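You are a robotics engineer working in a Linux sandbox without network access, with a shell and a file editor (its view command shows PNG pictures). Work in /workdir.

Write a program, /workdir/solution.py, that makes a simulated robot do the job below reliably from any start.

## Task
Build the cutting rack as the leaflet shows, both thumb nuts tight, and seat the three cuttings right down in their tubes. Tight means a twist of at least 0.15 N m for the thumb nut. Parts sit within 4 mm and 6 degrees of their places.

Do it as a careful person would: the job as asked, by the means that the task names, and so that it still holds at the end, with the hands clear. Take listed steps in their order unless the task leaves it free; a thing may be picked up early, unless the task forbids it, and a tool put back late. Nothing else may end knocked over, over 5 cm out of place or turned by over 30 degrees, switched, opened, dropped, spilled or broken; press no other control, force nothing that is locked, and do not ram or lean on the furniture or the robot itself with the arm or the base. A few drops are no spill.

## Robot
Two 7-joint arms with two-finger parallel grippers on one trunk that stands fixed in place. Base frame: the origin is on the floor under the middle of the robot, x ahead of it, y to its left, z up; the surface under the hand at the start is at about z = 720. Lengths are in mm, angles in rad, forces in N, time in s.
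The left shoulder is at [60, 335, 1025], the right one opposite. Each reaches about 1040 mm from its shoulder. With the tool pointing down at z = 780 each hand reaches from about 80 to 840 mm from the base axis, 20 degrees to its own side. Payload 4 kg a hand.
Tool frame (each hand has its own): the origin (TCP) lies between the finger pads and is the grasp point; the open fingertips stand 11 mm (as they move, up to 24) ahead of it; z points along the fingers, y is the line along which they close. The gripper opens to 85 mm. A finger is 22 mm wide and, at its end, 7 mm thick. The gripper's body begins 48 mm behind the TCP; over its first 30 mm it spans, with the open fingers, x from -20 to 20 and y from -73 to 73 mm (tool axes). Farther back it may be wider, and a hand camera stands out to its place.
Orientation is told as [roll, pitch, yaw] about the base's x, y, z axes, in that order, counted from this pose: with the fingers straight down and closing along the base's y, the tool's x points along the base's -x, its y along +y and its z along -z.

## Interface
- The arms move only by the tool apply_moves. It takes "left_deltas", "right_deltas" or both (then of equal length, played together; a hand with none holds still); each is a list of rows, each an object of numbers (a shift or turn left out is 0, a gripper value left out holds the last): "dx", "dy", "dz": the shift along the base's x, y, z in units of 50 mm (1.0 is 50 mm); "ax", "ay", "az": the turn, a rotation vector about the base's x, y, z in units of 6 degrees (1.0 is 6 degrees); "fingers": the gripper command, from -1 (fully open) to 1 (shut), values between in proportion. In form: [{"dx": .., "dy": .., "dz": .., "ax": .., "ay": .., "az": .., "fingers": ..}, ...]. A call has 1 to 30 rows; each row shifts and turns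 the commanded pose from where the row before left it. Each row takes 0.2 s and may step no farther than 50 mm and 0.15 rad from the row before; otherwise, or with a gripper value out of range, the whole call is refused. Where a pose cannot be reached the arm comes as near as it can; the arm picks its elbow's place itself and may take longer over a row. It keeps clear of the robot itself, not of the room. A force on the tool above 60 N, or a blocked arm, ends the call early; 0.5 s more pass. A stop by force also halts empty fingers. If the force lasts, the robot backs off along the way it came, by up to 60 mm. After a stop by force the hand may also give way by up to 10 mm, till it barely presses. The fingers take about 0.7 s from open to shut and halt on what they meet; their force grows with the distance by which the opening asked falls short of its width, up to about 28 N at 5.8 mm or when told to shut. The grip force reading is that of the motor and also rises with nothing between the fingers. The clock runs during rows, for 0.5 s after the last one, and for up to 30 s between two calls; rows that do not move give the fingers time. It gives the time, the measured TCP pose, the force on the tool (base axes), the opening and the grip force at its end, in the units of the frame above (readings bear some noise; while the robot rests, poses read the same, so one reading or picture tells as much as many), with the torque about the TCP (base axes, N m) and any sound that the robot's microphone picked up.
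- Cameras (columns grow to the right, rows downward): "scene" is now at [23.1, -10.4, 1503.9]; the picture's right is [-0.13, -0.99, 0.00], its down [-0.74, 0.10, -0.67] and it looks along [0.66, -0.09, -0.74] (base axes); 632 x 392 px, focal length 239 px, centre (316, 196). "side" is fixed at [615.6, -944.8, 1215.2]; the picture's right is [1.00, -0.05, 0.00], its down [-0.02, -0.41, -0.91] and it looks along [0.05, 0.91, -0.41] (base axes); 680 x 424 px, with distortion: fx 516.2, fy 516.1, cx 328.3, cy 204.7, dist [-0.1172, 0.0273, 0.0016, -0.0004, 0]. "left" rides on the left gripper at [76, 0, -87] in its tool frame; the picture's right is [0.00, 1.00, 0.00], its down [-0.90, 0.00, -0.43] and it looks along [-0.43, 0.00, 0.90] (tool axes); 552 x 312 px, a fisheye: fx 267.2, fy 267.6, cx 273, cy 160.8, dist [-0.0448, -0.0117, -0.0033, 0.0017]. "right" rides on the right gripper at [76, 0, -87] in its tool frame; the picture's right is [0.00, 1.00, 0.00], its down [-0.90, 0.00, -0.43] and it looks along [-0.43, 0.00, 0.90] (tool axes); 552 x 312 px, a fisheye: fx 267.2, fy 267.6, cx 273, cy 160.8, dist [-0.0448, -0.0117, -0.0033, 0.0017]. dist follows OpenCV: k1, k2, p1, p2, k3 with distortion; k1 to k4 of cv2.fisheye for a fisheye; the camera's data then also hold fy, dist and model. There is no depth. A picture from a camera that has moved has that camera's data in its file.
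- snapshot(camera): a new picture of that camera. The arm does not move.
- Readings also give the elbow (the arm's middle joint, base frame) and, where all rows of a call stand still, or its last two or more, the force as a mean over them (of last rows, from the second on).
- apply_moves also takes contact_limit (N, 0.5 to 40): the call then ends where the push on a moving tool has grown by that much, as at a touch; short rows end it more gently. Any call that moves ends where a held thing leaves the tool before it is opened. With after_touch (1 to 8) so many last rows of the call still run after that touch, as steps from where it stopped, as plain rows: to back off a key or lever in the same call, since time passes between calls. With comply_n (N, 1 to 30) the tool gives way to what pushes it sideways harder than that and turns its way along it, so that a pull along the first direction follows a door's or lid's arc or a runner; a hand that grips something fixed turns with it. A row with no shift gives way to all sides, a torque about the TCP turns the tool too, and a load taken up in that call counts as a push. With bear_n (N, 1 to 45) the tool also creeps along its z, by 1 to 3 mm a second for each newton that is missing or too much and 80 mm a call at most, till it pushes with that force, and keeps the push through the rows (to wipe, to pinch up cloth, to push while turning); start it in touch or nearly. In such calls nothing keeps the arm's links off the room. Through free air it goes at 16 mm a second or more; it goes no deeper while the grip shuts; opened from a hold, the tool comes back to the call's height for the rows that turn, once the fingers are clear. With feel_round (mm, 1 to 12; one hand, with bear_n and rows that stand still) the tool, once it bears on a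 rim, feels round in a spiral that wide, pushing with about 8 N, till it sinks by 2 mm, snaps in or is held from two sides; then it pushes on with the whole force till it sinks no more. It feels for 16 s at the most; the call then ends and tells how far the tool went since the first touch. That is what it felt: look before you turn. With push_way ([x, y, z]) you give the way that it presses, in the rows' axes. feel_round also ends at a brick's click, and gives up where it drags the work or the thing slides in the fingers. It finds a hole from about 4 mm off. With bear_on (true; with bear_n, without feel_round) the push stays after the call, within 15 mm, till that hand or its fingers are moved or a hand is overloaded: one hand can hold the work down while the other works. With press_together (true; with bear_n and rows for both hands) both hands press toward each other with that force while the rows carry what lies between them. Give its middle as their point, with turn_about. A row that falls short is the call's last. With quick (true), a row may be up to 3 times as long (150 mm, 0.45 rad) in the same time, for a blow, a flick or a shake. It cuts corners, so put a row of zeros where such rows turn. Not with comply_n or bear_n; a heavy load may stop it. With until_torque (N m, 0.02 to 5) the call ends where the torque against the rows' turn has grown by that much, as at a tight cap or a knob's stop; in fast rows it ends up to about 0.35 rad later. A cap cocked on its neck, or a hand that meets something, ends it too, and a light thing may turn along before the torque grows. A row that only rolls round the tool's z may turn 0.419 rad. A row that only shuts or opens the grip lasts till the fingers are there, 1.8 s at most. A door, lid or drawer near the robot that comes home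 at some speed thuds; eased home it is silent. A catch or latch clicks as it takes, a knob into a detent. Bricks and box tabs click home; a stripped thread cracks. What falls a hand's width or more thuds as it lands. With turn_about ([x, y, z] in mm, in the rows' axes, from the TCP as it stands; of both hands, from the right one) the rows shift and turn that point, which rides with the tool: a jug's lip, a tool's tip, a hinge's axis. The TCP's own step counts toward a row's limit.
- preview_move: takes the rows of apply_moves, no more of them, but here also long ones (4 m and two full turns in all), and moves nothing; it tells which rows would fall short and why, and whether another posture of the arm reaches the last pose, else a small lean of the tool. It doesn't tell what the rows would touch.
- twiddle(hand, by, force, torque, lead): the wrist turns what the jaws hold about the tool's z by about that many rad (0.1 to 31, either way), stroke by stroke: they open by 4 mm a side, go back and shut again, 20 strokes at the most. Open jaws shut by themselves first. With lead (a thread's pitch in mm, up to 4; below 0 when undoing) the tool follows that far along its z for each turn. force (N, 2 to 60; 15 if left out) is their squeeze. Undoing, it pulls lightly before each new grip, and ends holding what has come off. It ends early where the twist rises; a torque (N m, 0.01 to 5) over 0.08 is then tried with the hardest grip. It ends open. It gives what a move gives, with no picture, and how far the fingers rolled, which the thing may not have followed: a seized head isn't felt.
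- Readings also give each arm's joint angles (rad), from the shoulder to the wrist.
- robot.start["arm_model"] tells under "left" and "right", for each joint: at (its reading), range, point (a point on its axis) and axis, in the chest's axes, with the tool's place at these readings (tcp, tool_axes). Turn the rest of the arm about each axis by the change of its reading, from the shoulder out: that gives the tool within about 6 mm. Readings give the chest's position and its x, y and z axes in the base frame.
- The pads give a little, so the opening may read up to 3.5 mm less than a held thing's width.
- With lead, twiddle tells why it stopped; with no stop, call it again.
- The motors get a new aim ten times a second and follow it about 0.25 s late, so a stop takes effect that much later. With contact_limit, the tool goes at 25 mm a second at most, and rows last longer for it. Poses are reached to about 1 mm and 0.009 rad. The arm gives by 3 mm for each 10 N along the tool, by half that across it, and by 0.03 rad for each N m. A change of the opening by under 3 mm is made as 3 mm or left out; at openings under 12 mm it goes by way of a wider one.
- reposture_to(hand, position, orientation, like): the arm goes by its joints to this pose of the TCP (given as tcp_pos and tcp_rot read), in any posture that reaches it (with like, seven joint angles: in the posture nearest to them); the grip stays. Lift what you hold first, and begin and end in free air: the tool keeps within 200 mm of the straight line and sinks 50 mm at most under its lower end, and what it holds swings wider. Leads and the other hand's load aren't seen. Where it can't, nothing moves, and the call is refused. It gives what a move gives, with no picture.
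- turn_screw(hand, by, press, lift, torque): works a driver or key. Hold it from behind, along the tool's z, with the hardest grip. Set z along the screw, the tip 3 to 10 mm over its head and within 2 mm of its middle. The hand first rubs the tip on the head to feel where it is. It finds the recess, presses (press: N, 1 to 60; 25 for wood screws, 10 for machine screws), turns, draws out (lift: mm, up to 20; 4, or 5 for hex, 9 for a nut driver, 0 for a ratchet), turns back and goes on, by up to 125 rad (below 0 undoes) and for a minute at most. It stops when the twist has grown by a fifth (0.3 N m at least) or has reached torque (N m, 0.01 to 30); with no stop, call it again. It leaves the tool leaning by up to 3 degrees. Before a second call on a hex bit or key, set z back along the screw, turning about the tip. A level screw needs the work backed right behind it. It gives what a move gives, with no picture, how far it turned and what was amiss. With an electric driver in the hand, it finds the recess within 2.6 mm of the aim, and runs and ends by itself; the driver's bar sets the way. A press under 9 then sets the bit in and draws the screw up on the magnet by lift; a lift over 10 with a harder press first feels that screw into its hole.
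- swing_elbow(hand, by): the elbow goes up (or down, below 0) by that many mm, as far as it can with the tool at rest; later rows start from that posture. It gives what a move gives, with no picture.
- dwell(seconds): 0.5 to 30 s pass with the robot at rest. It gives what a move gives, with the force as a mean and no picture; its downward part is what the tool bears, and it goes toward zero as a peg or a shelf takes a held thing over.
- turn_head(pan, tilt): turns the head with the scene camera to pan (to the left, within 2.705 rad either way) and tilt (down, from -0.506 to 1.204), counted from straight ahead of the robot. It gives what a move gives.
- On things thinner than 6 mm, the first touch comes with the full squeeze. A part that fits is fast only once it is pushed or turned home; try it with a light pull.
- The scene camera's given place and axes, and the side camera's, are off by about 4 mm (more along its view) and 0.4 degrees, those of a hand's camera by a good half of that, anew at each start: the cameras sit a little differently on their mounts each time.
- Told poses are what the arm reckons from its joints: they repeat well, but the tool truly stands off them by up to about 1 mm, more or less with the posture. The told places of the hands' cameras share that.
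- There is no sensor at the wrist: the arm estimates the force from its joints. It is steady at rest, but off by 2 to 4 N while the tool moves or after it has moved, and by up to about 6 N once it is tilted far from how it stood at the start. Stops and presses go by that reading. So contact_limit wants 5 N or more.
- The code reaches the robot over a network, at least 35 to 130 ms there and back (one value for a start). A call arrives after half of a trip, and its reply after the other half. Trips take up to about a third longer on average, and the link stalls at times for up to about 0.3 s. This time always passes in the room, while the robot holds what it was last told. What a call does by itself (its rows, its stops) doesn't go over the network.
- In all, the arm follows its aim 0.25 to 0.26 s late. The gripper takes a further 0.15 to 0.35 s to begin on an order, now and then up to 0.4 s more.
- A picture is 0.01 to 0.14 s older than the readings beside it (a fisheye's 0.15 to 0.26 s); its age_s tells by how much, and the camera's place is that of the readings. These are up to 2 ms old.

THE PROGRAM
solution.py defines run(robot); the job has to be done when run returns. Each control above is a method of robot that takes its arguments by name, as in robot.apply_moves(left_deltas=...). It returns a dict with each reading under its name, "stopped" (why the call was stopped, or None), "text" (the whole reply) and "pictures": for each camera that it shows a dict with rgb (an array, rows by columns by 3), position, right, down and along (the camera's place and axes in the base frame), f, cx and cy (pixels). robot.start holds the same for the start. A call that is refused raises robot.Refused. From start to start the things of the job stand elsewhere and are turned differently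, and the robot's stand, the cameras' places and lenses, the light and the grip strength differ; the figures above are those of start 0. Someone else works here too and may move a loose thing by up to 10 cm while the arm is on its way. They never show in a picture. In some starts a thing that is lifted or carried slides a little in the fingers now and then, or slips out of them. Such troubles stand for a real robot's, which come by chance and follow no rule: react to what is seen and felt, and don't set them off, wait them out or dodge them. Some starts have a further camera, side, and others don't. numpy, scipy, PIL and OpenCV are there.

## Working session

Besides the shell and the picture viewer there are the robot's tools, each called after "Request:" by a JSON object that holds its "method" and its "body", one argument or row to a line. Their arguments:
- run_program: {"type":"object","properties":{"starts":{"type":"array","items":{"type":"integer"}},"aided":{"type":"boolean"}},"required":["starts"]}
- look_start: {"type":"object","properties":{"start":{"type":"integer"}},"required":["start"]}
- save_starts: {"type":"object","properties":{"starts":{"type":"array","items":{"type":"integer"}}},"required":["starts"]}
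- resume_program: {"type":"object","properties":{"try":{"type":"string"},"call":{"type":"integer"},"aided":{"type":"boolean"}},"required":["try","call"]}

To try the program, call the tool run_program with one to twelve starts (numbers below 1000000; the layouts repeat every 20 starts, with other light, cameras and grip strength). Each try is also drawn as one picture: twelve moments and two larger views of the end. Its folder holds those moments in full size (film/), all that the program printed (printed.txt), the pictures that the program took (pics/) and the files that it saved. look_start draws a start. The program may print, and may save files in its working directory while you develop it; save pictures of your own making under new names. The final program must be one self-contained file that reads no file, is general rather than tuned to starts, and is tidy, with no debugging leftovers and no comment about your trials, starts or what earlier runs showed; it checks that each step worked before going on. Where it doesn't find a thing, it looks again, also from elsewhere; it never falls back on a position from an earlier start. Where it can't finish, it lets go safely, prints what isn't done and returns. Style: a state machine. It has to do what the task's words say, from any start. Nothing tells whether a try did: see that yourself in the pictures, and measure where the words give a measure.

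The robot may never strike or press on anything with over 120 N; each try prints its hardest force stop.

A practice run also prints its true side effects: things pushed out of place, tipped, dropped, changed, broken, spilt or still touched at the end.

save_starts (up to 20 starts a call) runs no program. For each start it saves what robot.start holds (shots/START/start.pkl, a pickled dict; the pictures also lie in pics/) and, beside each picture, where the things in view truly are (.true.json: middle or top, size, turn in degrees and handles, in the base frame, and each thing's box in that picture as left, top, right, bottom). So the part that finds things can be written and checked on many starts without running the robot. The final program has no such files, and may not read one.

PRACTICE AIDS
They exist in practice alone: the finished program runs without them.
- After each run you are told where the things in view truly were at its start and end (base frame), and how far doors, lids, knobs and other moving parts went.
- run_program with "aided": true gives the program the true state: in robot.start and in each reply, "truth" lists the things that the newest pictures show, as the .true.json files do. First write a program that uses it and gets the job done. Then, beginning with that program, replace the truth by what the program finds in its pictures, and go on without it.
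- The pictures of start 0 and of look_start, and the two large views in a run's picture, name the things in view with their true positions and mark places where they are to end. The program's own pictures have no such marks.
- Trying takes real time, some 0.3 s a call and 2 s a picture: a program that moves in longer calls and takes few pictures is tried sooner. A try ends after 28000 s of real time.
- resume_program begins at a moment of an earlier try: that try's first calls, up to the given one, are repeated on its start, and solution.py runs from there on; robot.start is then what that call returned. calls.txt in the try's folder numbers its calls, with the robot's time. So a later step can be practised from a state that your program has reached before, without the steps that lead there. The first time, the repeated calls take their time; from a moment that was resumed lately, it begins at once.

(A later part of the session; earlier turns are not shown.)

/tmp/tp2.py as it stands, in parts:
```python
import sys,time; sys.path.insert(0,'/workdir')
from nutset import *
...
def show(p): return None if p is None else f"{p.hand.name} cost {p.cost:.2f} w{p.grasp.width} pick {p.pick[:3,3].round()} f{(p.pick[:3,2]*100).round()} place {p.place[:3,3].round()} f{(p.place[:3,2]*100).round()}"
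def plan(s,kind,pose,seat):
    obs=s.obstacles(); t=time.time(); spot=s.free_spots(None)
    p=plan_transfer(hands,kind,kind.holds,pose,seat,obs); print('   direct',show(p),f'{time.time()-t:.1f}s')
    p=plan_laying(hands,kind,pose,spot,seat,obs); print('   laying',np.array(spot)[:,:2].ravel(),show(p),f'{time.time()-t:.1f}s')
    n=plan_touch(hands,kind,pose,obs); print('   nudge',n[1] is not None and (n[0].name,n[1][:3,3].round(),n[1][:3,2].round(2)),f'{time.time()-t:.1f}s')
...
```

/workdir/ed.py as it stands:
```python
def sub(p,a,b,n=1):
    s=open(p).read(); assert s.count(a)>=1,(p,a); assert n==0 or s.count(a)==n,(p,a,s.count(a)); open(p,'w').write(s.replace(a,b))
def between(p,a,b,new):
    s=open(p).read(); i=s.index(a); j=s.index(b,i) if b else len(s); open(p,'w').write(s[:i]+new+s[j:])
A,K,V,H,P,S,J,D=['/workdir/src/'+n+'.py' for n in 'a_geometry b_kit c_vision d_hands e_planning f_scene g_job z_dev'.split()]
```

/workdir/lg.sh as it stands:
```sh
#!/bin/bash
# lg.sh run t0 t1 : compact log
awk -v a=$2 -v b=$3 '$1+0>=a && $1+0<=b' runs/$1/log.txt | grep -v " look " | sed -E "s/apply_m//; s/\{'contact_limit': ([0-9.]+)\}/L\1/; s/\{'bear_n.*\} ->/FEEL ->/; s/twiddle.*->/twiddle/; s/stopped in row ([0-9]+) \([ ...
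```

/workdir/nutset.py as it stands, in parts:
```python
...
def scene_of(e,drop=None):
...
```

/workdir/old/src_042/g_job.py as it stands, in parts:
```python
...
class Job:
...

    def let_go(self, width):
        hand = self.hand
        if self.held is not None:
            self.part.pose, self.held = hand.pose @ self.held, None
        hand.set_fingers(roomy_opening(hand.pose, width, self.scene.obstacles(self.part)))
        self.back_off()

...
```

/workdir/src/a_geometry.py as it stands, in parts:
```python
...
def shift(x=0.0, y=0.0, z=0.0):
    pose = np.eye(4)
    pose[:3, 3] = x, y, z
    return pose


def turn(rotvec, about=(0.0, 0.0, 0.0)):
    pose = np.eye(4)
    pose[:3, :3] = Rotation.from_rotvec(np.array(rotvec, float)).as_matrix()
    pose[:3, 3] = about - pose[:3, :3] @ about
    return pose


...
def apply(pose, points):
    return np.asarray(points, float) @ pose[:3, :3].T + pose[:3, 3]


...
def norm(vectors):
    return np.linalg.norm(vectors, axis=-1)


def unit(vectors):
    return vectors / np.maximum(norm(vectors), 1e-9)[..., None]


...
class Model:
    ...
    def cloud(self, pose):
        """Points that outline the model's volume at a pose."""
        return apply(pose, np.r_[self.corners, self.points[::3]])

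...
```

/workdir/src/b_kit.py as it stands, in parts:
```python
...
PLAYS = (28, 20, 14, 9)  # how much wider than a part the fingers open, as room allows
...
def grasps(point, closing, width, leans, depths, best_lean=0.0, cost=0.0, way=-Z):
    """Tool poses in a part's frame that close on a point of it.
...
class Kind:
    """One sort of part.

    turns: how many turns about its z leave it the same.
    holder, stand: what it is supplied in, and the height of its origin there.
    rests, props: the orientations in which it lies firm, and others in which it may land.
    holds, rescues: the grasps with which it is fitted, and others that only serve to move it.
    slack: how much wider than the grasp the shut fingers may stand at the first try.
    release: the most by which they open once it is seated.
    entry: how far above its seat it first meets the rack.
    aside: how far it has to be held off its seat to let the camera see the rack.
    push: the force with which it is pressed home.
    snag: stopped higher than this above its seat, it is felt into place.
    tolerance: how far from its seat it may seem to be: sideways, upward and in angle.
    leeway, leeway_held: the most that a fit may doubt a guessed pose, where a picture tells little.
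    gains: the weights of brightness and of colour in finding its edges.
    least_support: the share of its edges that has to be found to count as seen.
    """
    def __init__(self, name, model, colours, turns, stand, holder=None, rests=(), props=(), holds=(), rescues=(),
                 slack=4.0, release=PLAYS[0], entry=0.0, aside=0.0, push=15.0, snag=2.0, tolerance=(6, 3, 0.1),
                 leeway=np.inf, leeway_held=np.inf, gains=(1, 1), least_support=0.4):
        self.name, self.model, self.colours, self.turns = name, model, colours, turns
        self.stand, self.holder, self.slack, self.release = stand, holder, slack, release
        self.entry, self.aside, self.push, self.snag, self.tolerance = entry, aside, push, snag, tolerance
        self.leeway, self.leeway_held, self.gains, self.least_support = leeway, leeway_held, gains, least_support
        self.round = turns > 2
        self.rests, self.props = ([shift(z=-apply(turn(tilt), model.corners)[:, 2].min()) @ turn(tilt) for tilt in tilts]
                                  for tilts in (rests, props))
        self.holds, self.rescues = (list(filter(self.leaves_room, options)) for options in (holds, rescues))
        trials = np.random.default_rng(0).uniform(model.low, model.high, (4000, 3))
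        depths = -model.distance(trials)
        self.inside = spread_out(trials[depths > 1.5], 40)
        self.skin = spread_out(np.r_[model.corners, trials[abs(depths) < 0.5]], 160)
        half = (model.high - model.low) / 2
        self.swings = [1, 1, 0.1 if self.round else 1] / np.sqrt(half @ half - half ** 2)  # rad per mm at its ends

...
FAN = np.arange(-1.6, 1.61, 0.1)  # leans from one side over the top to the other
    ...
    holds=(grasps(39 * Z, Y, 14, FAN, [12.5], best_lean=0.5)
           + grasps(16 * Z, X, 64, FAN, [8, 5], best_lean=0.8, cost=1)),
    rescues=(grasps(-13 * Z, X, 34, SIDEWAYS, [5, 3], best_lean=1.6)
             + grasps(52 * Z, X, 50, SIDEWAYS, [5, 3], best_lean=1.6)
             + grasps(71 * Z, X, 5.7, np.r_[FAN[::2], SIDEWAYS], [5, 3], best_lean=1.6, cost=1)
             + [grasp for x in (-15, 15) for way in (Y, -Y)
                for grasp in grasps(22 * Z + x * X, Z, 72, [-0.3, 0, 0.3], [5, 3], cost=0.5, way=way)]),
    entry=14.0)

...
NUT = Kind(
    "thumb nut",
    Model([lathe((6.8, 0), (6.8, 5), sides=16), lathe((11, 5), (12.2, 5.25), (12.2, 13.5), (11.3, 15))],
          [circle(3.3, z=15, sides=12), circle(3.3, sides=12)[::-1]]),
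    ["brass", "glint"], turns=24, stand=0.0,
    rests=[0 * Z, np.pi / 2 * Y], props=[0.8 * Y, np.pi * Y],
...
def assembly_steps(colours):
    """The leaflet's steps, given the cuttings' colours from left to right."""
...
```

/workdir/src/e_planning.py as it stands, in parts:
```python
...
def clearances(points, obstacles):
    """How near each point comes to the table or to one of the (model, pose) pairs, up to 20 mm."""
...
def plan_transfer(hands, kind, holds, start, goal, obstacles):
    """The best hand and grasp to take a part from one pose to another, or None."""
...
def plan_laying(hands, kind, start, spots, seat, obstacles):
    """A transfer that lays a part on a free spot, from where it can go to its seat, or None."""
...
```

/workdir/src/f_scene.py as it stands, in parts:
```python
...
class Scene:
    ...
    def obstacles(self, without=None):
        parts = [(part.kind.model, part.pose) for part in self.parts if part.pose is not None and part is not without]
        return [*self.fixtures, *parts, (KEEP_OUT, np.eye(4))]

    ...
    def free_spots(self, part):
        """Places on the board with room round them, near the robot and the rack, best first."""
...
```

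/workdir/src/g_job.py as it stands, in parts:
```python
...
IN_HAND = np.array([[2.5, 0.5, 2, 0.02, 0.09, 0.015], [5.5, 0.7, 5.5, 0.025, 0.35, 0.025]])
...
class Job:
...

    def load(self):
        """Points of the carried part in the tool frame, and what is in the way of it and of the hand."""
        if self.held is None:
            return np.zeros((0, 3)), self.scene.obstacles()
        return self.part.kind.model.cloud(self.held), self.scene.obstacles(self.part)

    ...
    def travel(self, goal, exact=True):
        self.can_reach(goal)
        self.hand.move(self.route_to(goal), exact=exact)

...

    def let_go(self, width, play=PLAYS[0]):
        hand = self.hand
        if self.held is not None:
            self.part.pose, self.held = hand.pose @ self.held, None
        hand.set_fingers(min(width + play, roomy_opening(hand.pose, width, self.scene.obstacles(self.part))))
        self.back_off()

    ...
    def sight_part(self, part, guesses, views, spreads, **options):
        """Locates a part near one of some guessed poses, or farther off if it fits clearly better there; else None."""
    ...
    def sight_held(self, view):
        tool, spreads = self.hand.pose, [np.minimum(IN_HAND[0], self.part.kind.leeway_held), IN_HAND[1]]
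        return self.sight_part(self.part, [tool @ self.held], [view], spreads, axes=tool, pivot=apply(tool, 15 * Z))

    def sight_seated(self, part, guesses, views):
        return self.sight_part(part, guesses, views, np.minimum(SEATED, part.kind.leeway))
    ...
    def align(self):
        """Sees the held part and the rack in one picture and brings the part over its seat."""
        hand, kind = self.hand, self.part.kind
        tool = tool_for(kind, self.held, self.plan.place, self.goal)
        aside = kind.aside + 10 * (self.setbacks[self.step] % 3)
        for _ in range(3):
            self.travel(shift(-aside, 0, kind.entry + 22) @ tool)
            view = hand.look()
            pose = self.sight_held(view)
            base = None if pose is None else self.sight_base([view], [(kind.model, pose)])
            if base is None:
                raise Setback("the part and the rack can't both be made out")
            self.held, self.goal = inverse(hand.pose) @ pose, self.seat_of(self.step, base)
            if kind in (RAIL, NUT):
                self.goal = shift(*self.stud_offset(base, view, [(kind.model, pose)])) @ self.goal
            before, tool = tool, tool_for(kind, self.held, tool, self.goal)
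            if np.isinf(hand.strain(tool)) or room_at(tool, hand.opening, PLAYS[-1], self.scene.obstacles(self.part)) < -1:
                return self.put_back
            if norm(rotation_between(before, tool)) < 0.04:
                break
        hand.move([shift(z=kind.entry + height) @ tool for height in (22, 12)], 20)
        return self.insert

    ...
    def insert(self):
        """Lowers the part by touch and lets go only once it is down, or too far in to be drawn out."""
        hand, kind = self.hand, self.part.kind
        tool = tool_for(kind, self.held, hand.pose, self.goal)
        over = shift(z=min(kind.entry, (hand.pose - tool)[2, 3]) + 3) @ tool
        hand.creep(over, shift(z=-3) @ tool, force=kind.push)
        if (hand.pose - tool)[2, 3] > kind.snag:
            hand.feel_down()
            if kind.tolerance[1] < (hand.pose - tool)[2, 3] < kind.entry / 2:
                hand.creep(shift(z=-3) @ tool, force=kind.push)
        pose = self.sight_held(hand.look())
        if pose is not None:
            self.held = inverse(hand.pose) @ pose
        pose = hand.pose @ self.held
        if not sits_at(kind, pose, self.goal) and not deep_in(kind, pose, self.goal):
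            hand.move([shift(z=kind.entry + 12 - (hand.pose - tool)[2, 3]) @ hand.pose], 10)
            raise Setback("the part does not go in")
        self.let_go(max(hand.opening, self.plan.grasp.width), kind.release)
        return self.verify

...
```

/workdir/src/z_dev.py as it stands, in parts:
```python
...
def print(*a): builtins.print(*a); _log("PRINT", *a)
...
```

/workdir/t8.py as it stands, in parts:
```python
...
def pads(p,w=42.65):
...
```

```bash
cd /workdir; cp -r src old/src_043; cat > /tmp/e1.py <<'EOF'
import sys; sys.path.insert(0,'/workdir')
from ed import *
sub(K,"""    release: the most by which they open once it is seated.
""","""    release: the most by which they open to let go of it.
    sag: how far it can slide down between the pads and still be held.
""")
sub(K,"slack=4.0, release=PLAYS[0], entry=0.0,","slack=4.0, release=PLAYS[0], sag=0.0, entry=0.0,")
sub(K,"self.stand, self.holder, self.slack, self.release = stand, holder, slack, release","self.stand, self.holder, self.slack, self.release, self.sag = stand, holder, slack, release, sag")
sub(K,"""           + grasps(16 * Z, X, 64, FAN, [8, 5], best_lean=0.8, cost=1)),
""","""           + grasps(16 * Z, X, 64, FAN, [8, 5], best_lean=0.8, cost=1)
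           + [grasp for lean in FAN[abs(FAN) > 0.55] for grasp in
              grasps((3 + 7 * abs(lean)) * Z, X, 64.6, [lean], [8 * abs(lean) - 6.6], best_lean=0.8, cost=1)]),
""")
sub(K,"    entry=14.0)","    sag=30.0, entry=14.0)")
sub(J,'''        tool, spreads = self.hand.pose, [np.minimum(IN_HAND[0], self.part.kind.leeway_held), IN_HAND[1]]
        return self.sight_part(self.part, [tool @ self.held], [view], spreads, axes=tool, pivot=apply(tool, 15 * Z))
''','''        tool, spreads = self.hand.pose, [np.minimum(IN_HAND[0], self.part.kind.leeway_held), IN_HAND[1]]
        guesses = [tool @ held for held in self.sagged()]
        return self.sight_part(self.part, guesses, [view], spreads, axes=tool, pivot=apply(tool, 15 * Z))
''')
sub(J,'''    def load(self):
''','''    def sagged(self):
        """The held part's pose in the tool frame, and the poses to which it may have slid down between the pads."""
        down = unit(self.hand.pose[2, :3] * [-1, 0, -1])
        return [shift(*way * down) @ self.held for way in np.arange(0, self.part.kind.sag + 1, 10)]

    def load(self):
''')
sub(J,"        return self.part.kind.model.cloud(self.held), self.scene.obstacles(self.part)","        return np.concatenate([self.part.kind.model.cloud(held) for held in self.sagged()]), self.scene.obstacles(self.part)")
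sub(J,"self.travel(shift(-aside, 0, kind.entry + 22) @ tool)","self.travel(shift(-aside, 0, kind.entry + kind.sag + 22) @ tool)")
sub(J,'''    def let_go(self, width, play=PLAYS[0]):
        hand = self.hand
''','''    def let_go(self, width):
        hand, play = self.hand, self.part.kind.release
''')
sub(J,"self.let_go(max(hand.opening, self.plan.grasp.width), kind.release)","self.let_go(max(hand.opening, self.plan.grasp.width))")
EOF
python3 /tmp/e1.py; cat > /tmp/cov.py <<'EOF'
import sys; sys.path.insert(0,'/tmp')
from tp2 import *
r=R('040_start28')
steps={s.name:s for s in assembly_steps(['green','pink','yellow'])}
def setup(name):
    e=[e for e in r if e['tag']=='align' and e['step']==name][0]; s=scene_of(e); st=steps[name]
    g=[q for q in r if q['tag']=='approach' and q['step']==name][0]['fits'][0][1]
    part=min((p for p in s.parts if p.kind is st.kind),key=lambda p:norm((p.pose-g)[:3,3])); home=part.pose; part.pose=None
    return s,st,home,s.base@shift(*st.seat)@shift(z=6*(st.kind is NUT))
def poses(name,n,seed=0,sd=45):
    s,st,home,seat=setup(name); rng=np.random.default_rng(seed); kind=st.kind; out=[]
    while len(out)<n:
        c=home[:3,3]+rng.random()*(seat[:3,3]-home[:3,3])+rng.normal(size=3)*sd
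        pose=turn(rng.uniform(-np.pi,np.pi)*Z)@kind.rests[0]; pose=shift(*([c[0],c[1],732]-apply(pose,kind.model.centre)*[1,1,0]))@pose
        if 585<c[0]<870 and clearances(apply(pose,kind.skin),s.obstacles()[1:]).min()>0.3: out.append(pose)
    return s,st,seat,out
if __name__=='__main__':
    name=sys.argv[1]; s,st,seat,P_=poses(name,int(sys.argv[2])); kind=st.kind; obs=s.obstacles(); spots=s.free_spots(None); print(len(kind.holds),len(kind.rescues),np.array(spots)[:,:2].ravel())
    for pose in P_:
        t=time.time(); p=plan_transfer(hands,kind,kind.holds,pose,seat,obs); q=p or plan_laying(hands,kind,pose,spots,seat,obs)
        print(apply(pose,kind.model.centre)[:2].round(),int(np.degrees(np.arctan2(pose[1,2],pose[0,2]))),'gap',clearances(apply(pose,kind.skin),obs[1:]).min().round(),'direct' if p else 'lay',show(q),f'{time.time()-t:.0f}s',flush=True)
EOF
(python3 /tmp/cov.py "left upright" 14 > /tmp/c1.txt &  python3 /tmp/cov.py "right upright" 14 > /tmp/c2.txt; wait); cat /tmp/c1.txt /tmp/c2.txt | sed -E 's/ +/ /g; s/\. / /g; s/\.\]/]/g'
```

```text
226 264 [ 621 -44 615 43 615 -125]
[766 200] -48 gap 1.0 lay left cost 1.41 w50 pick [777 188 756] f[ 15 -17 -97] place [604 -44 756] f[-23 0 -97] 1s
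[676 110] -35 gap 1.0 lay left cost 1.01 w50 pick [693 98 757] f[ 2 -2 -100] place [601 -44 757] f[ -3 0 -100] 0s
[781 171] -129 gap 12.0 direct right cost 2.73 w64.6 pick [787 178 751] f[ 48 59 -64] place [719 4 774] f[ 0 64 -76] 0s
[783 128] 29 gap 12.0 lay left cost 1.71 w34 pick [744 105 757] f[ 3 1 -100] place [666 -44 757] f[ -3 0 -100] 0s
[785 147] 127 gap 12.0 direct left cost 2.98 w64.6 pick [792 139 752] f[ 43 -55 -72] place [719 28 773] f[ -0 -72 -70] 0s
[792 83] -104 gap 11.0 direct right cost 3.18 w64.6 pick [795 92 751] f[ 19 74 -64] place [719 4 774] f[ 0 64 -76] 0s
[806 77] -120 gap 12.0 direct right cost 3.42 w64.6 pick [812 88 752] f[ 28 46 -84] place [719 2 771] f[ 0 84 -54] 0s
[658 102] -7 gap 12.0 lay left cost 1.01 w50 pick [677 100 757] f[ 3 -0 -100] place [601 -44 757] f[ -3 0 -100] 0s
[731 74] 2 gap 2.0 lay left cost 2.84 w5.7 pick [765 76 760] f[ 23 1 -97] place [586 -44 760] f[-23 0 -97] 1s
[762 196] -176 gap 6.0 direct left cost 2.75 w64.6 pick [771 196 751] f[ 76 4 -64] place [719 27 774] f[ -0 -64 -76] 0s
[768 120] 57 gap 12.0 lay left cost 1.93 w50 pick [777 134 756] f[ 12 19 -97] place [604 -44 756] f[-23 0 -97] 0s
[790 174] -146 gap 12.0 direct right cost 2.68 w64.6 pick [798 180 751] f[ 63 43 -64] place [719 4 774] f[ 0 64 -76] 0s
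[843 217] 148 gap 12.0 direct left cost 2.86 w64.6 pick [852 212 752] f[ 60 -36 -72] place [719 28 773] f[ -0 -72 -70] 0s
[655 75] 18 gap 6.0 lay left cost 0.97 w34 pick [616 62 759] f[-16 -5 -99] place [662 -44 759] f[ 17 0 -99] 0s
226 264 [ 621 -44 615 43 615 -125]
[682 89] -117 gap 7.0 direct left cost 3.10 w64.6 pick [688 100 752] f[ 25 48 -84] place [ 719 -151 771] f[ -0 -84 -54] 0s
[765 121] -48 gap 1.0 lay left cost 1.43 w50 pick [776 109 756] f[ 15 -17 -97] place [604 -44 756] f[-23 0 -97] 1s
[657 107] -162 gap 3.0 direct left cost 3.04 w64.6 pick [668 111 752] f[ 59 19 -78] place [ 719 -152 772] f[ -0 -78 -62] 0s
[761 84] -176 gap 9.0 direct left cost 3.04 w64.6 pick [773 85 752] f[ 62 3 -78] place [ 719 -152 772] f[ -0 -78 -62] 0s
[602 44] -158 gap 12.0 direct left cost 3.10 w64.6 pick [613 48 752] f[ 58 22 -78] place [ 719 -152 772] f[ -0 -78 -62] 0s
[842 134] 148 gap 12.0 direct left cost 2.94 w64.6 pick [852 129 752] f[ 60 -36 -72] place [ 719 -152 773] f[ -0 -72 -70] 0s
[784 148] 87 gap 12.0 lay left cost 1.57 w72 pick [765 139 751] f[ 30 -1 -96] place [614 -64 751] f[ 21 21 -96] 0s
[ 628 -143] 1 gap 5.0 lay right cost 0.98 w50 pick [ 651 -143 756] f[-17 -0 -99] place [598 -44 756] f[ 17 0 -99] 1s
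[692 91] -27 gap 12.0 lay left cost 1.47 w34 pick [655 110 759] f[-15 8 -99] place [662 -44 759] f[ 17 0 -99] 1s
[736 78] -11 gap 5.0 lay left cost 1.48 w34 pick [692 87 757] f[ 3 -1 -100] place [666 -44 757] f[ -3 0 -100] 1s
[748 108] 0 gap 6.0 lay left cost 1.41 w50 pick [764 108 756] f[ 23 -0 -97] place [604 -44 756] f[-23 0 -97] 1s
[719 102] -164 gap 8.0 lay left cost 0.61 w50 pick [697 96 756] f[ 16 5 -99] place [598 -44 756] f[ 17 0 -99] 1s
[595 32] -142 gap 12.0 direct left cost 3.13 w64.6 pick [605 40 752] f[ 43 33 -84] place [ 719 -151 771] f[ -0 -84 -54] 0s
[704 78] -11 gap 4.0 lay left cost 1.48 w34 pick [660 87 757] f[ 3 -1 -100] place [666 -44 757] f[ -3 0 -100] 1s
```

```bash
cd /workdir; (python3 /tmp/cov.py "middle tube" 18 > /tmp/c1.txt &  python3 /tmp/cov.py "pink cutting" 18 > /tmp/c2.txt; wait); cat /tmp/c1.txt /tmp/c2.txt | sed -E 's/ +/ /g; s/\. / /g; s/\.\]/]/g; s/\[ /[/g'; python3 - <<'EOF'
import json
for t in json.load(open('/workdir/shots/0/pics/000_scene.true.json' if __import__('os').path.exists('/workdir/shots/0/pics/000_scene.true.json') else __import__('glob').glob('/workdir/shots/0/**/*scene*.true.json',recursive=True)[0])):
    print(str(t)[:200])
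EOF
```

```text
198 168 [621 -44 621 124 615 43]
[760 -380] 41 gap 5.0 direct right cost 2.20 w24 pick [789 -348 764] f[12 -24 -96] place [699 -80 836] f[96 26 -7] 0s
[789 -297] -14 gap 12.0 lay right cost 0.70 w24 pick [808 -302 761] f[22 -6 -97] place [601 -44 761] f[-23 0 -97] 1s
[656 -122] 82 gap 6.0 lay right cost 1.29 w24 pick [647 -147 764] f[26 -1 -97] place [648 -44 765] f[-3 0 -100] 2s
[645 -199] -84 gap 12.0 direct right cost 1.74 w24 pick [649 -241 760] f[-1 7 -100] place [703 -75 836] f[100 -0 -7] 0s
[749 -263] 83 gap 12.0 direct right cost 2.05 w24 pick [753 -223 760] f[0 3 -100] place [703 -75 834] f[100 -0 3] 0s
[754 -268] 72 gap 12.0 direct right cost 2.14 w24 pick [766 -229 760] f[1 3 -100] place [703 -75 834] f[100 -0 3] 0s
[599 -213] -68 gap 12.0 direct right cost 1.96 w24 pick [614 -251 760] f[1 -3 -100] place [703 -75 834] f[100 -0 3] 0s
[786 -284] -56 gap 12.0 direct right cost 2.28 w24 pick [805 -322 764] f[17 20 -96] place [699 -80 836] f[96 26 -7] 0s
[838 -342] -121 gap 12.0 direct right cost 1.93 w24 pick [811 -386 760] f[28 46 -84] place [704 -79 845] f[81 22 -54] 0s
[652 -273] 108 gap 3.0 direct right cost 1.63 w24 pick [639 -233 760] f[2 -7 -100] place [703 -75 836] f[100 -0 -7] 0s
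[779 -331] 177 gap 12.0 direct right cost 1.86 w24 pick [737 -329 760] f[7 -0 -100] place [703 -75 836] f[100 -0 -7] 1s
[808 -326] -139 gap 12.0 direct right cost 2.34 w24 pick [771 -358 761] f[34 29 -89] place [702 -75 843] f[89 -0 -45] 0s
[628 -55] 91 gap 12.0 direct right cost 2.09 w24 pick [622 -13 764] f[26 -7 -96] place [699 -80 836] f[96 26 -7] 1s
[758 -354] 143 gap 2.0 lay right cost 0.30 w24 pick [773 -365 761] f[29 -22 -93] place [641 -44 761] f[36 0 -93] 1s
[656 -242] 4 gap 12.0 lay right cost 0.69 w24 pick [658 -242 762] f[-17 -1 -99] place [619 -44 762] f[17 0 -99] 2s
[772 -234] 32 gap 12.0 lay right cost 1.51 w24 pick [746 -250 764] f[19 12 -97] place [652 -49 764] f[-23 25 -94] 1s
[743 -345] 89 gap 12.0 lay right cost 0.71 w24 pick [743 -321 762] f[0 3 -100] place [598 -44 762] f[-3 0 -100] 2s
[682 -210] 7 gap 2.0 lay right cost 0.70 w24 pick [656 -213 762] f[3 0 -100] place [648 -44 762] f[-3 0 -100] 1s
4 56 [621 -44 621 124 615 43]
[603 -210] -72 gap 12.0 direct right cost 0.73 w25 pick [606 -218 763] f[4 -12 -99] place [702 -79 852] f[97 26 -0] 0s
[740 -340] -14 gap 3.0 direct right cost 0.58 w25 pick [749 -342 763] f[13 -3 -99] place [702 -79 852] f[97 26 -0] 0s
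[633 -141] 82 gap 12.0 direct right cost 1.09 w25 pick [630 -131 763] f[27 4 -96] place [702 -79 853] f[97 26 -5] 0s
[758 -411] -121 gap 8.0 direct right cost 1.20 w25 pick [753 -419 763] f[-4 -7 -100] place [702 -79 853] f[97 26 -5] 0s
[651 -181] 110 gap 7.0 direct right cost 1.15 w25 pick [644 -174 763] f[21 16 -96] place [702 -79 853] f[97 26 -5] 0s
[612 -202] 148 gap 12.0 direct right cost 0.79 w25 pick [605 -197 763] f[-11 7 -99] place [702 -79 852] f[97 26 -0] 0s
[727 -242] 96 gap 6.0 direct right cost 0.63 w25 pick [726 -233 763] f[-1 13 -99] place [702 -79 852] f[97 26 -0] 0s
[628 -55] 91 gap 12.0 direct right cost 1.10 w25 pick [623 -45 763] f[26 8 -96] place [702 -79 853] f[97 26 -5] 0s
[633 -148] 26 gap 2.0 direct right cost 0.55 w25 pick [641 -144 763] f[12 6 -99] place [702 -79 852] f[97 26 -0] 0s
[652 -237] 7 gap 12.0 direct right cost 0.56 w25 pick [661 -235 763] f[13 2 -99] place [702 -79 852] f[97 26 -0] 0s
[646 -183] 148 gap 2.0 direct right cost 1.29 w25 pick [638 -178 763] f[-7 4 -100] place [702 -79 853] f[97 26 -5] 0s
[610 -127] 26 gap 12.0 direct right cost 0.55 w25 pick [618 -123 763] f[12 6 -99] place [702 -79 852] f[97 26 -0] 0s
[774 -224] 61 gap 6.0 lay right cost 1.58 w25 pick [773 -227 765] f[17 31 -94] place [624 -49 764] f[-35 25 -90] 0s
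[641 -228] -110 gap 5.0 direct right cost 0.88 w25 pick [638 -236 763] f[-5 -12 -99] place [702 -79 852] f[97 26 -0] 0s
[627 -200] 40 gap 3.0 direct right cost 0.55 w25 pick [634 -194 763] f[10 8 -99] place [702 -79 852] f[97 26 -0] 0s
[587 -266] -108 gap 1.0 lay None 0s
[649 -349] -78 gap 6.0 lay None 0s
[627 -189] 60 gap 11.0 direct right cost 0.57 w25 pick [631 -181 763] f[6 11 -99] place [702 -79 852] f[97 26 -0] 0s
time_s
things
```

```bash
cd /workdir; for s in 121 122 125 127; do echo "== $s"; grep -E "search pink cutting 3|FEEL|bear_n|NUDGE" runs/043_start$s/log.txt | awk '/search/{l=$0} /NUDGE/{print l} /bear_n/{print}' | grep -v "feel_round" | sed -E "s/ +/ /g; s/\[ /[/g; s/; [^T]*TRUE/ TRUE/; s/apply_m//; s/j\[.*w/w/; s/search pink cutting 3 [0-9.]+s//" | cut -c1-170 | tail -14; done; grep -h -A3 -B8 "cutting: the part slipped" runs/04[02]*/log.txt runs/03*/log.txt | sed -E "s/ +/ /g; s/\[ /[/g; s/j\[.*w/w/" | cut -c1-150 | head -30
```

```text
== 121
 981.4  0.44 [666 -335 744] t80 TRUE [668.0, -329.0, 744.0] err [-1.9 -5.7 0.4] yaw 177.0 tilt 80
1008.9 r  9 {'bear_n': 7} -> [658.3 -300.5 763.5] f[20 0 -98] y-3.14 w0.0 F [-0.3, -2.6, 2.7] 
1069.8  0.44 [666 -335 744] t80 TRUE [668.0, -329.0, 744.0] err [-2. -5.6 0.4] yaw 177.0 tilt 80
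1095.8 r  9 {'bear_n': 7} -> [657.8 -300.6 764.3] f[20 0 -98] y-3.14 w0.0 F [0.5, -0.9, 0.9] 
1163.1  0.43 [666 -335 744] t81 TRUE [668.0, -330.0, 744.0] err [-2.1 -5.1 0.2] yaw 176.0 tilt 80
1189.8 r  9 {'bear_n': 7} -> [658.3 -301.6 763.4] f[20 0 -98] y-3.14 w0.0 F [-0.1, -2.9, 0.4] 
1241.4  0.43 [666 -336 744] t81 TRUE [667.0, -330.0, 744.0] err [-1.3 -5.7 -0. ] yaw 175.0 tilt 81
1268.2 r  9 {'bear_n': 7} -> [657.5 -301.7 763.1] f[20 0 -98] y3.14 w0.0 F [1.0, -1.2, 1.2] 
1328.0  0.44 [665 -336 744] t81 TRUE [667.0, -331.0, 744.0] err [-1.8 -5.4 0.2] yaw 174.0 tilt 81
1354.7 r  9 {'bear_n': 7} -> [657.7 -302.6 763.2] f[20 0 -98] y-3.14 w0.0 F [-0.2, -1.1, -0.1] 
1423.0  0.42 [665 -337 745] t82 TRUE [667.0, -332.0, 744.0] err [-1.8 -5. 0.5] yaw 172.0 tilt 82
1449.9 r  9 {'bear_n': 7} -> [657.4 -303.1 763.2] f[20 0 -98] y-3.14 w0.0 F [-0.6, -2.5, 3.1] 
1501.6  0.41 [665 -337 744] t83 TRUE [667.0, -332.0, 744.0] err [-1.9 -5. -0.1] yaw 172.0 tilt 82
1529.0 r  9 {'bear_n': 7} -> [657. -303.2 763.2] f[20 0 -98] y3.14 w0.0 F [0.4, -2.6, 3.6] 
== 122

 574.0 r  9 {'bear_n': 7} -> [671.7 -244.6 779.1] f[0 -1 -100] y3.14 w0.0 F [-1.9, -2.5, 7.1] 
 896.8  0.36 [657 -309 745] t86 TRUE [657.0, -315.0, 744.0] err [-0.4 5.9 0.9] yaw 18.0 tilt 85
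 930.1 r  9 {'bear_n': 7} -> [651.6 -277.6 781.3] f[0 -1 -100] y3.14 w0.0 F [1.9, -2.7, 5.3] 
 992.5  0.36 [651 -286 745] t85 TRUE [652.0, -292.0, 744.0] err [-0.5 5.6 1. ] yaw 19.0 tilt 85
1021.9 r  9 {'bear_n': 7} -> [648.1 -255.1 781.4] f[1 0 -100] y3.14 w0.0 F [1.1, -3.0, 7.4] 
== 125
1145.3  0.35 [653 -328 744] t85 TRUE [651.0, -334.0, 744.0] err [1.7 5.6 -0.4] yaw -8.0 tilt 85
1178.9 r  9 {'bear_n': 7} -> [652.4 -308.7 784.3] f[1 20 -98] y-2.35 w0.0 F [5.9, -11.3, 6.4] 
1247.8  0.35 [652 -314 744] t86 TRUE [651.0, -319.0, 744.0] err [1.4 5.4 0.5] yaw -8.0 tilt 85
1281.7 r  9 {'bear_n': 7} -> [649.2 -283.2 781.3] f[1 -1 -100] y3.14 w0.0 F [1.4, -4.4, 6.6] 
1352.0  0.34 [651 -291 745] t85 TRUE [649.0, -296.0, 744.0] err [1.8 5.4 0.6] yaw -8.0 tilt 85
1379.9 r  9 {'bear_n': 7} -> [659.7 -259.1 781.1] f[0 0 -100] y3.14 w0.0 F [-0.6, -5.0, 7.1] 
== 127

 427.3 l  9 {'bear_n': 7} -> [589.7 -46.1 769.6] f[20 -20 -96] y2.36 w0.0 F [0.7, 0.1, 0.7] 
1386.3  0.33 [662 -283 745] t87 TRUE [663.0, -290.0, 745.0] err [-1.1 7.3 -0.5] yaw 23.0 tilt 87
1413.5 r  9 {'bear_n': 7} -> [645.3 -255.8 780.3] f[1 0 -100] y-2.36 w0.0 F [2.0, -2.4, 7.8] 
1474.5  0.34 [652 -265 745] t87 TRUE [653.0, -273.0, 745.0] err [-0.5 8. -0.3] yaw 22.0 tilt 87
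1509.0 r  9 {'bear_n': 7} -> [644. -232.2 780.4] f[21 -1 -98] y-2.36 w0.0 F [0.3, -4.3, 6.6] 
1685.8 fit yellow cutting 0.59 [727.5 -119.1 855.2] moved [2.2 -1.2 0.2] [-0.4 5. -6.5] tilt 17.5 TRUE [731.0, -115.0, 850.0] err [-3. -3.9 6.6] yaw -
1685.8 PICK yellow cutting
1686.8 r apply_m 2 -> [695.3 -152.5 881.2] f[68 68 -27] y-2.39 w53.1 F [-3.3, 2.9, -2.1] 
1690.0 r apply_m 13 {'contact_limit': 7.0} -> [719.2 -127.9 873.4] f[69 68 -27] y-2.40 w53.1 F [-3.7, 2.6, -0.4] 
1691.8 r apply_m 1 -> [719. -127.9 873.9] f[69 67 -27] y-2.40 w23.1 F [-4.7, 3.1, -0.2] 
1691.8 INSERT yellow cutting
1694.6 r apply_m 14 {'contact_limit': 9.0} -> [708.1 -134.1 869.5] f[72 70 -4] y-2.37 w's line, as far
1701.4 r apply_m 2 {'bear_n': 8, 'feel_round': 3, 'push_way': [0, 0, -1]} -> [705.6 -142.4 859.4] f[73 69 -5] y-2.39 went since the first touch: [-3.5
1701.4 PRINT yellow cutting: the part slipped out of the fingers
1701.4 SEEK yellow cutting
1702.9 r apply_m 1 -> [705.7 -142.2 860.6] f[73 69 -5] y-2.39 w85.1 F [-4.6, 3.3, -0.5] 
1704.6 r apply_m 5 -> [672.6 -194.3 889.4] f[74 58 -35] y-2.60 w85.1 F [-3.6, 3.5, 0.2] 
--
 818.8 fit green cutting 0.79 [612.1 -363.7 779. ] moved [-0.6 0.1 -0.1] [0.7 0.9 -0.4] tilt 1.2 TRUE [612.0, -362.0, 779.0] err [0.1 -1.7 1.5] yaw -9
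 818.8 PICK green cutting
 820.0 r apply_m 2 -> [562.2 -377.3 791.9] f[97 26 0] y-2.88 w52.8 F [-4.0, -1.7, -1.1] 
 823.2 r apply_m 13 {'contact_limit': 7.0} -> [596.2 -368.2 792.9] f[97 26 0] y-2.88 w52.8 F [-1.7, -1.4, -1.2] 
 825.0 r apply_m 1 -> [596.1 -368.2 792.9] f[97 26 0] y-2.88 w25.3 F [-1.9, -1.6, -0.9] 
 825.0 ALIGN green cutting
 826.9 r apply_m 5 -> [610. -323.7 894.5] f[97 26 0] y-2.88 w25.3 F [-0.8, -2.7, -2.9] 
 828.7 r apply_m 5 -> [638.5 -234.3 864.8] f[97 26 0] y-2.88 w the measured one
 828.7 PRINT green cutting: the part slipped out of the fingers
 828.7 SEEK green cutting
 830.3 r apply_m 1 -> [638.5 -234.3 864.9] f[97 26 0] y-2.88 w84.8 F [-0.9, -2.8, -1.5] 
 832.0 r apply_m 5 -> [623.8 -274.6 907.8] f[89 18 -42] y-3.00 w85.1 F [-0.1, -1.0, -1.0] 
```

```bash
cd /workdir; W=200 ./lg.sh 043_start125 1440 1555 | sed -E "s/j\[[^]]*\] e\[[^]]*\] //" | grep -v -E "^[0-9.]+ r 5 -> .*F \[[^]]*\] $" | cut -c1-175
```

```text
1450.2 r 1 -> [626.8 -176.4 808.9] f[56 0 -83] y3.14 w38.8 F [-0.3, -0.9, 0.2] 
1454.5 r 18 -> [655.2 -260.7 806.8] f[6 7 -100] y-1.68 w38.8 F [-0.7, -1.0, -0.4] 
1454.5 fit pink cutting 0.74 [656.7 -269.5 742.5] moved [-0.6 -1.1 -1.9] [-0.5 0. -0.4] tilt 83.4 TRUE [656.0, -272.0, 744.0] err [0.9 4. -1.3] yaw -8.0 tilt 84
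1454.5 fit pink cutting 0.75 [656.7 -269.5 742.5] moved [-0.6 -1.1 -2. ] [-0.5 0.1 -0.4] tilt 83.4 TRUE [656.0, -272.0, 744.0] err [0.9 4. -1.4] yaw -8.0 tilt 84
1454.5 PICK pink cutting
1455.7 r 2 -> [655.1 -260.7 796.8] f[7 7 -100] y-1.68 w38.8 F [-0.3, -0.1, 0.0] 
1458.4 r 13 L7.0 -> [657. -258.4 773.9] f[7 7 -100] y-1.68 w38.8 F [-0.9, -0.7, -0.2] STOP11: the force on the tool changed by as much as was asked; th
1460.2 r 6 L7.0 -> [656.6 -257.8 761.4] f[6 7 -100] y-1.69 w39.1 F [-0.2, -0.2, -0.2] 
1461.4 r 1 -> [656.6 -258.2 761.3] f[6 7 -100] y-1.69 w24.8 F [-0.4, -0.9, -0.2] 
1461.4 ALIGN pink cutting
1469.3 r 3 -> [681.2 -79.3 921.4] f[96 26 -5] y-2.88 w24.8 F [0.3, 0.0, 0.7] 
1469.3 fit pink cutting 0.77 [697.7 -75.2 908. ] moved [-0.2 -0.4 0.5] [-2.3 1.4 0.1] tilt 2.7 TRUE [696.0, -75.0, 906.0] err [1.7 -0.1 3.5] yaw -86.0 tilt 3
1469.3 fit pink cutting 0.76 [697.4 -75.2 908.3] moved [-0.5 -0.4 0.8] [-2.5 1.3 0.2] tilt 2.8 TRUE [696.0, -75.0, 906.0] err [1.4 -0.2 3.8] yaw -86.0 tilt 3
1469.3 fit rack 0.70 [718.2 -72.5 752.6] moved [-0.3 2.4 0. ] [-0. -0. -0.] tilt 0.0 
1471.3 r 4 -> [681.1 -77.5 920. ] f[97 26 -1] y-2.91 w24.8 F [-0.7, -0.4, 0.6] 
1471.3 fit pink cutting 0.78 [697.4 -72.9 907.7] moved [-0.5 -0.1 0.5] [-0.3 -0. 0.1] tilt 0.2 TRUE [696.0, -72.0, 905.0] err [1.4 -0.9 4.2] yaw -86.0 tilt 1
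1471.3 fit pink cutting 0.78 [697. -73. 908.2] moved [-0.9 -0.2 1. ] [-0.3 -0.2 0.1] tilt 0.4 TRUE [696.0, -72.0, 905.0] err [0.9 -1. 4.7] yaw -86.0 tilt 1
1471.3 fit rack 0.76 [718.3 -71.1 753. ] moved [-0.1 3.7 0.5] [-0. -0. 0.] tilt 0.0 
1473.1 r 4 -> [701.9 -75.6 910.3] f[97 26 -1] y-2.91 w24.8 F [0.9, 0.4, 2.2] 
1473.1 INSERT pink cutting
1478.2 r 22 L9.0 -> [705. -75.2 860.3] f[97 26 1] y-2.92 w24.8 F [-0.9, -0.8, 2.6] STOP22: the force on the tool changed by as much as was asked; the
1484.8 r 2 FEEL -> [706.7 -73.3 851.4] f[97 26 2] y-2.92 w24.8 F [-0.5, -0.3, 2.1] STOP2: it sank and bears again, or is held from two sides; the com
1484.8 fit pink cutting 0.81 [723.9 -68.5 839.4] moved [0.5 0.1 -0.2] [0.3 -0.1 -0. ] tilt 2.1 TRUE [722.0, -68.0, 837.0] err [1.8 -0.5 3.9] yaw -86.0 tilt 3
1484.8 fit pink cutting 0.78 [724. -68.7 839. ] moved [0.6 -0. -0.6] [-0.1 0.7 -0. ] tilt 1.2 TRUE [722.0, -68.0, 837.0] err [1.9 -0.7 3.5] yaw -86.0 tilt 3
1486.3 r 1 -> [706.7 -73.3 851.3] f[97 26 2] y-2.92 w34.1 F [-0.2, -0.3, 1.2] 
1487.7 r 4 -> [662.9 -84.7 850.9] f[97 26 2] y-2.92 w34.1 F [0.2, -0.4, 0.8] 
1487.7 VERIFY pink cutting
1487.7 fit rack 0.43 [715. -74.7 756.2] moved [-3.4 0.1 3.7] [-0. -0. 0.2] tilt 0.0 
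1487.7 fit pink cutting 0.75 [714. -68.2 839.8] moved [-1. 6.5 -3.4] [-2.9 -1.4 -0. ] tilt 3.2 TRUE [714.0, -67.0, 836.0] err [-0. -1.1 5.3] yaw -89.0 tilt 4
1487.7 fit pink cutting 0.77 [715.2 -67.9 839.1] moved [0.1 6.8 -4.1] [-3.7 -1.7 0.9] tilt 4.1 TRUE [714.0, -67.0, 836.0] err [1.1 -0.8 4.6] yaw -89.0 tilt 4
1487.7 fit pink cutting 0.64 [719.4 -66.3 836.8] moved [-4.5 2.2 -2.5] [-2.4 -0.8 0.2] tilt 3.2 TRUE [714.0, -67.0, 836.0] err [5.3 0.8 2.3] yaw -89.0 tilt 4
1487.7 fit pink cutting 0.75 [716.4 -67.5 838.4] moved [-7.5 1. -0.9] [-4.3 -0.2 1.1] tilt 4.1 TRUE [714.0, -67.0, 836.0] err [2.3 -0.4 3.9] yaw -89.0 tilt 4
1487.7 PRINT pink cutting: the part does not sit in its place
1487.7 PLAN_MOVE pink cutting
1492.3 r 2 -> [699.8 -229.4 1000.2] f[100 0 -7] y-3.14 w34.1 F [-0.2, 0.1, 0.1] 
1493.7 r repostu 0 {'position': [700.0, -230.0, 1000.0], 'orientation': [1.7763568394002505e-15, 1.5, -3.1415926535897913]} -> [700.4 -230.2 999.9] f[100 0 -7] y-3.14 j[0.4 0.
1493.7 plan right 0.82 [698.7 -76.2 853.7] [87. 50. -5.] [701.7 -79.3 853.4] [96. 26. -5.] w 25 goal [718.4 -74.9 839.5] ruled out [0, 0]
1493.7 APPROACH pink cutting
1495.0 r 1 -> [700.4 -230.2 999.8] f[100 0 -7] y-3.14 w53.3 F [0.0, -0.2, 1.5] 
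1499.7 r 3 -> [658.9 -98.2 855.7] f[87 49 -6] y-2.57 w53.3 F [-0.6, -1.6, 1.7] 
1499.7 fit pink cutting 0.77 [714.9 -67.7 839.1] moved [0.9 0.5 -0.8] [-1.3 -0.4 0. ] tilt 4.6 TRUE [714.0, -67.0, 836.0] err [0.8 -0.6 4.6] yaw -89.0 tilt 4
1499.7 fit pink cutting 0.77 [715.1 -67.6 839. ] moved [1. 0.6 -0.9] [-1.3 -0.5 -0.1] tilt 4.7 TRUE [714.0, -67.0, 836.0] err [1. -0.5 4.5] yaw -89.0 tilt 4
1499.7 PICK pink cutting
1500.9 r 2 -> [670. -92.8 855.2] f[86 50 -6] y-2.56 w53.3 F [-1.9, -1.3, 0.5] 
1504.0 r 13 L7.0 -> [699. -74. 851.7] f[86 50 -5] y-2.56 w53.3 F [-0.7, -1.4, 1.3] 
1505.9 r 1 -> [699.7 -74.3 852.6] f[86 50 -5] y-2.56 w24.8 F [-1.1, -1.1, 1.6] 
1505.9 INSERT pink cutting
1507.9 r 7 L9.0 -> [704.1 -83.3 852. ] f[86 50 -5] y-2.61 w24.8 F [-1.6, -1.7, 3.4] 
1507.9 fit pink cutting 0.81 [719.5 -74.1 838. ] moved [0.4 0.5 -0.1] [-0.8 0.9 0. ] tilt 1.1 TRUE [718.0, -75.0, 836.0] err [1.5 0.9 3.5] yaw -88.0 tilt 2
1507.9 fit pink cutting 0.76 [720.9 -73.5 837.2] moved [1.8 1.1 -1. ] [-0.6 -0.4 0.1] tilt 0.9 TRUE [718.0, -75.0, 836.0] err [2.9 1.5 2.7] yaw -88.0 tilt 2
1509.3 r 1 -> [703.8 -83.8 850.6] f[86 50 -5] y-2.61 w34.1 F [0.4, -1.4, 0.9] 
1510.7 r 4 -> [664.7 -106.8 852.9] f[86 50 -5] y-2.61 w34.1 F [1.1, -0.8, 1.3] 
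1510.7 VERIFY pink cutting
1510.7 fit rack 0.57 [717.2 -76.5 756.4] moved [-1.2 -1.6 3.9] [-0.3 0.3 0.4] tilt 0.5 
1510.7 fit pink cutting 0.78 [715.9 -74.3 839.4] moved [-1.8 1.7 -4.1] [-0.3 -1.9 -0. ] tilt 1.7 TRUE [715.0, -74.0, 836.0] err [0.8 -0.3 4.9] yaw -88.0 tilt 2
1510.7 fit pink cutting 0.79 [716.5 -74. 839.1] moved [-1.2 2. -4.4] [-0.4 -2.9 0.1] tilt 2.7 TRUE [715.0, -74.0, 836.0] err [1.4 -0. 4.6] yaw -88.0 tilt 2
1510.7 fit pink cutting 0.77 [717.6 -73.3 837.9] moved [-1.9 0.8 -0.1] [0.1 -1.9 0.1] tilt 1.4 TRUE [715.0, -74.0, 836.0] err [2.6 0.7 3.4] yaw -88.0 tilt 2
1510.7 fit pink cutting 0.79 [716.9 -73.8 838.8] moved [-2.6 0.3 0.7] [0.1 -3.2 0.2] tilt 2.6 TRUE [715.0, -74.0, 836.0] err [1.8 0.2 4.3] yaw -88.0 tilt 2
1510.7 PRINT pink cutting: the part does not sit in its place
1510.7 PLAN_MOVE pink cutting
1515.7 r 3 -> [700. -229.7 999.7] f[100 0 -8] y3.14 w34.1 F [1.0, 0.9, 1.0] 
1523.8 r repostu 0 {'position': [450.0, -390.0, 1000.0], 'orientation': [0.0, 0.0, -2.6]} -> [450.4 -390.5 1000. ] f[0 0 -100] y-2.60 w34.1 F [0.1, 0.2
1531.8 l repostu 0 {'position': [700.0, 230.0, 1000.0], 'orientation': [-1.7763568394002505e-15, 1.5, 3.1415926535897913]} -> [699.9 229.8 999.7] f[100 0 -7] y-3.14 j[0.4 0.8 
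1531.8 plan left 0.88 [700.5 -65.7 852.7] [87. -49. -2.] [703.5 -66.2 853.4] [86. -50. -5.] w 25 goal [718.4 -74.9 839.5] ruled out [0, 0]
1531.8 APPROACH pink cutting
1533.3 l 1 -> [699.9 229.8 999.8] f[100 0 -7] y-3.14 w53.3 F [-1.8, -3.2, 2.6] 
1535.2 l 5 -> [688.3 145.5 955.6] f[98 -16 -10] y2.98 w53.3 F [-0.8, -2.0, 1.8] 
1536.8 l 5 -> [672.6 40.9 898.8] f[93 -35 -7] y2.78 w53.3 F [-0.3, -1.7, 1.8] 
1538.4 l 5 -> [660.4 -43. 853.8] f[87 -49 -2] y2.63 w53.3 F [0.1, -1.1, 0.9] 
1539.2 l 1 -> [660.5 -42.6 854. ] f[87 -49 -2] y2.63 w53.3 F [0.1, -1.1, 1.0] 
1539.2 fit pink cutting 0.83 [716.1 -75.2 839.3] moved [0.2 -0.8 -0.1] [0.5 -0.8 -0.1] tilt 2.4 TRUE [715.0, -74.0, 836.0] err [1. -1.2 4.8] yaw -88.0 tilt 2
1539.2 fit pink cutting 0.83 [716.2 -75.2 839.2] moved [0.3 -0.9 -0.2] [0.5 -0.9 -0.6] tilt 2.4 TRUE [715.0, -74.0, 836.0] err [1.1 -1.2 4.7] yaw -88.0 tilt 2
1539.2 PICK pink cutting
1540.3 l 2 -> [670.3 -49.3 853.7] f[87 -50 -2] y2.62 w53.3 F [-1.0, -1.2, 2.5] 
1543.5 l 13 L7.0 -> [700.8 -66.4 852.9] f[87 -50 -2] y2.61 w53.3 F [-0.8, -0.8, 2.3] 
1545.6 l 1 -> [700.9 -66.3 852.9] f[87 -50 -2] y2.61 w24.8 F [-0.8, -0.7, 2.2] 
1545.6 INSERT pink cutting
1547.2 l 5 L9.0 -> [703.4 -66.5 851.6] f[87 -50 -5] y2.62 w24.8 F [-0.9, -1.6, 4.9] 
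1547.2 fit pink cutting 0.78 [718.2 -75. 838.3] moved [-0.2 0.2 0.5] [1.3 2.4 0. ] tilt 2.5 TRUE [717.0, -73.0, 836.0] err [1.3 -2. 3.8] yaw -82.0 tilt 2
1547.2 fit pink cutting 0.78 [718.4 -75.2 837.8] moved [0. -0. 0.] [1.4 2.9 0. ] tilt 3.0 TRUE [717.0, -73.0, 836.0] err [1.5 -2.3 3.3] yaw -82.0 tilt 2
1548.6 l 1 -> [703.1 -66.2 849.6] f[86 -50 -6] y2.62 w34.1 F [0.0, -1.1, 3.6] 
1550.0 l 4 -> [664.2 -43.6 852.6] f[86 -50 -6] y2.62 w34.1 F [-0.7, -2.3, 2.0] 
1550.0 VERIFY pink cutting
1550.0 fit rack 0.62 [716.6 -75.1 757.3] moved [-1.8 -0.2 4.8] [-0.5 0.3 0.8] tilt 0.6 
1550.0 fit pink cutting 0.82 [715.9 -74.5 839.4] moved [-1.2 -0.2 -4.9] [0.1 -1.8 -0.1] tilt 1.5 TRUE [716.0, -73.0, 836.0] err [-0.1 -1.5 4.9] yaw -83.0 tilt 1
1550.0 fit pink cutting 0.83 [716.6 -74.8 839. ] moved [-0.5 -0.5 -5.3] [0.4 -2.7 -0.8] tilt 2.3 TRUE [716.0, -73.0, 836.0] err [0.5 -1.8 4.5] yaw -83.0 tilt 1
1550.0 fit pink cutting 0.81 [717.1 -75.2 838.1] moved [-1.1 -0.2 -0.1] [-0.6 -2.6 -0.1] tilt 0.6 TRUE [716.0, -73.0, 836.0] err [1.1 -2.2 3.6] yaw -83.0 tilt 1
1550.0 fit pink cutting 0.83 [716.8 -74.9 838.7] moved [-1.4 0.1 0.4] [-0.9 -4.3 -0.6] tilt 2.0 TRUE [716.0, -73.0, 836.0] err [0.8 -1.9 4.2] yaw -83.0 tilt 1
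1550.0 PRINT pink cutting: the part does not sit in its place
1550.0 PRINT HARNESS SKIPS pink cutting
1550.0 INSPECT 
1552.0 l 5 -> [674.8 40.5 898.3] f[93 -35 -10] y2.79 w34.1 F [0.1, -1.6, 2.7] 
1554.4 l 5 -> [688.8 144.3 954.1] f[98 -16 -11] y2.99 w34.1 F [-1.9, -3.0, 2.5] 
```

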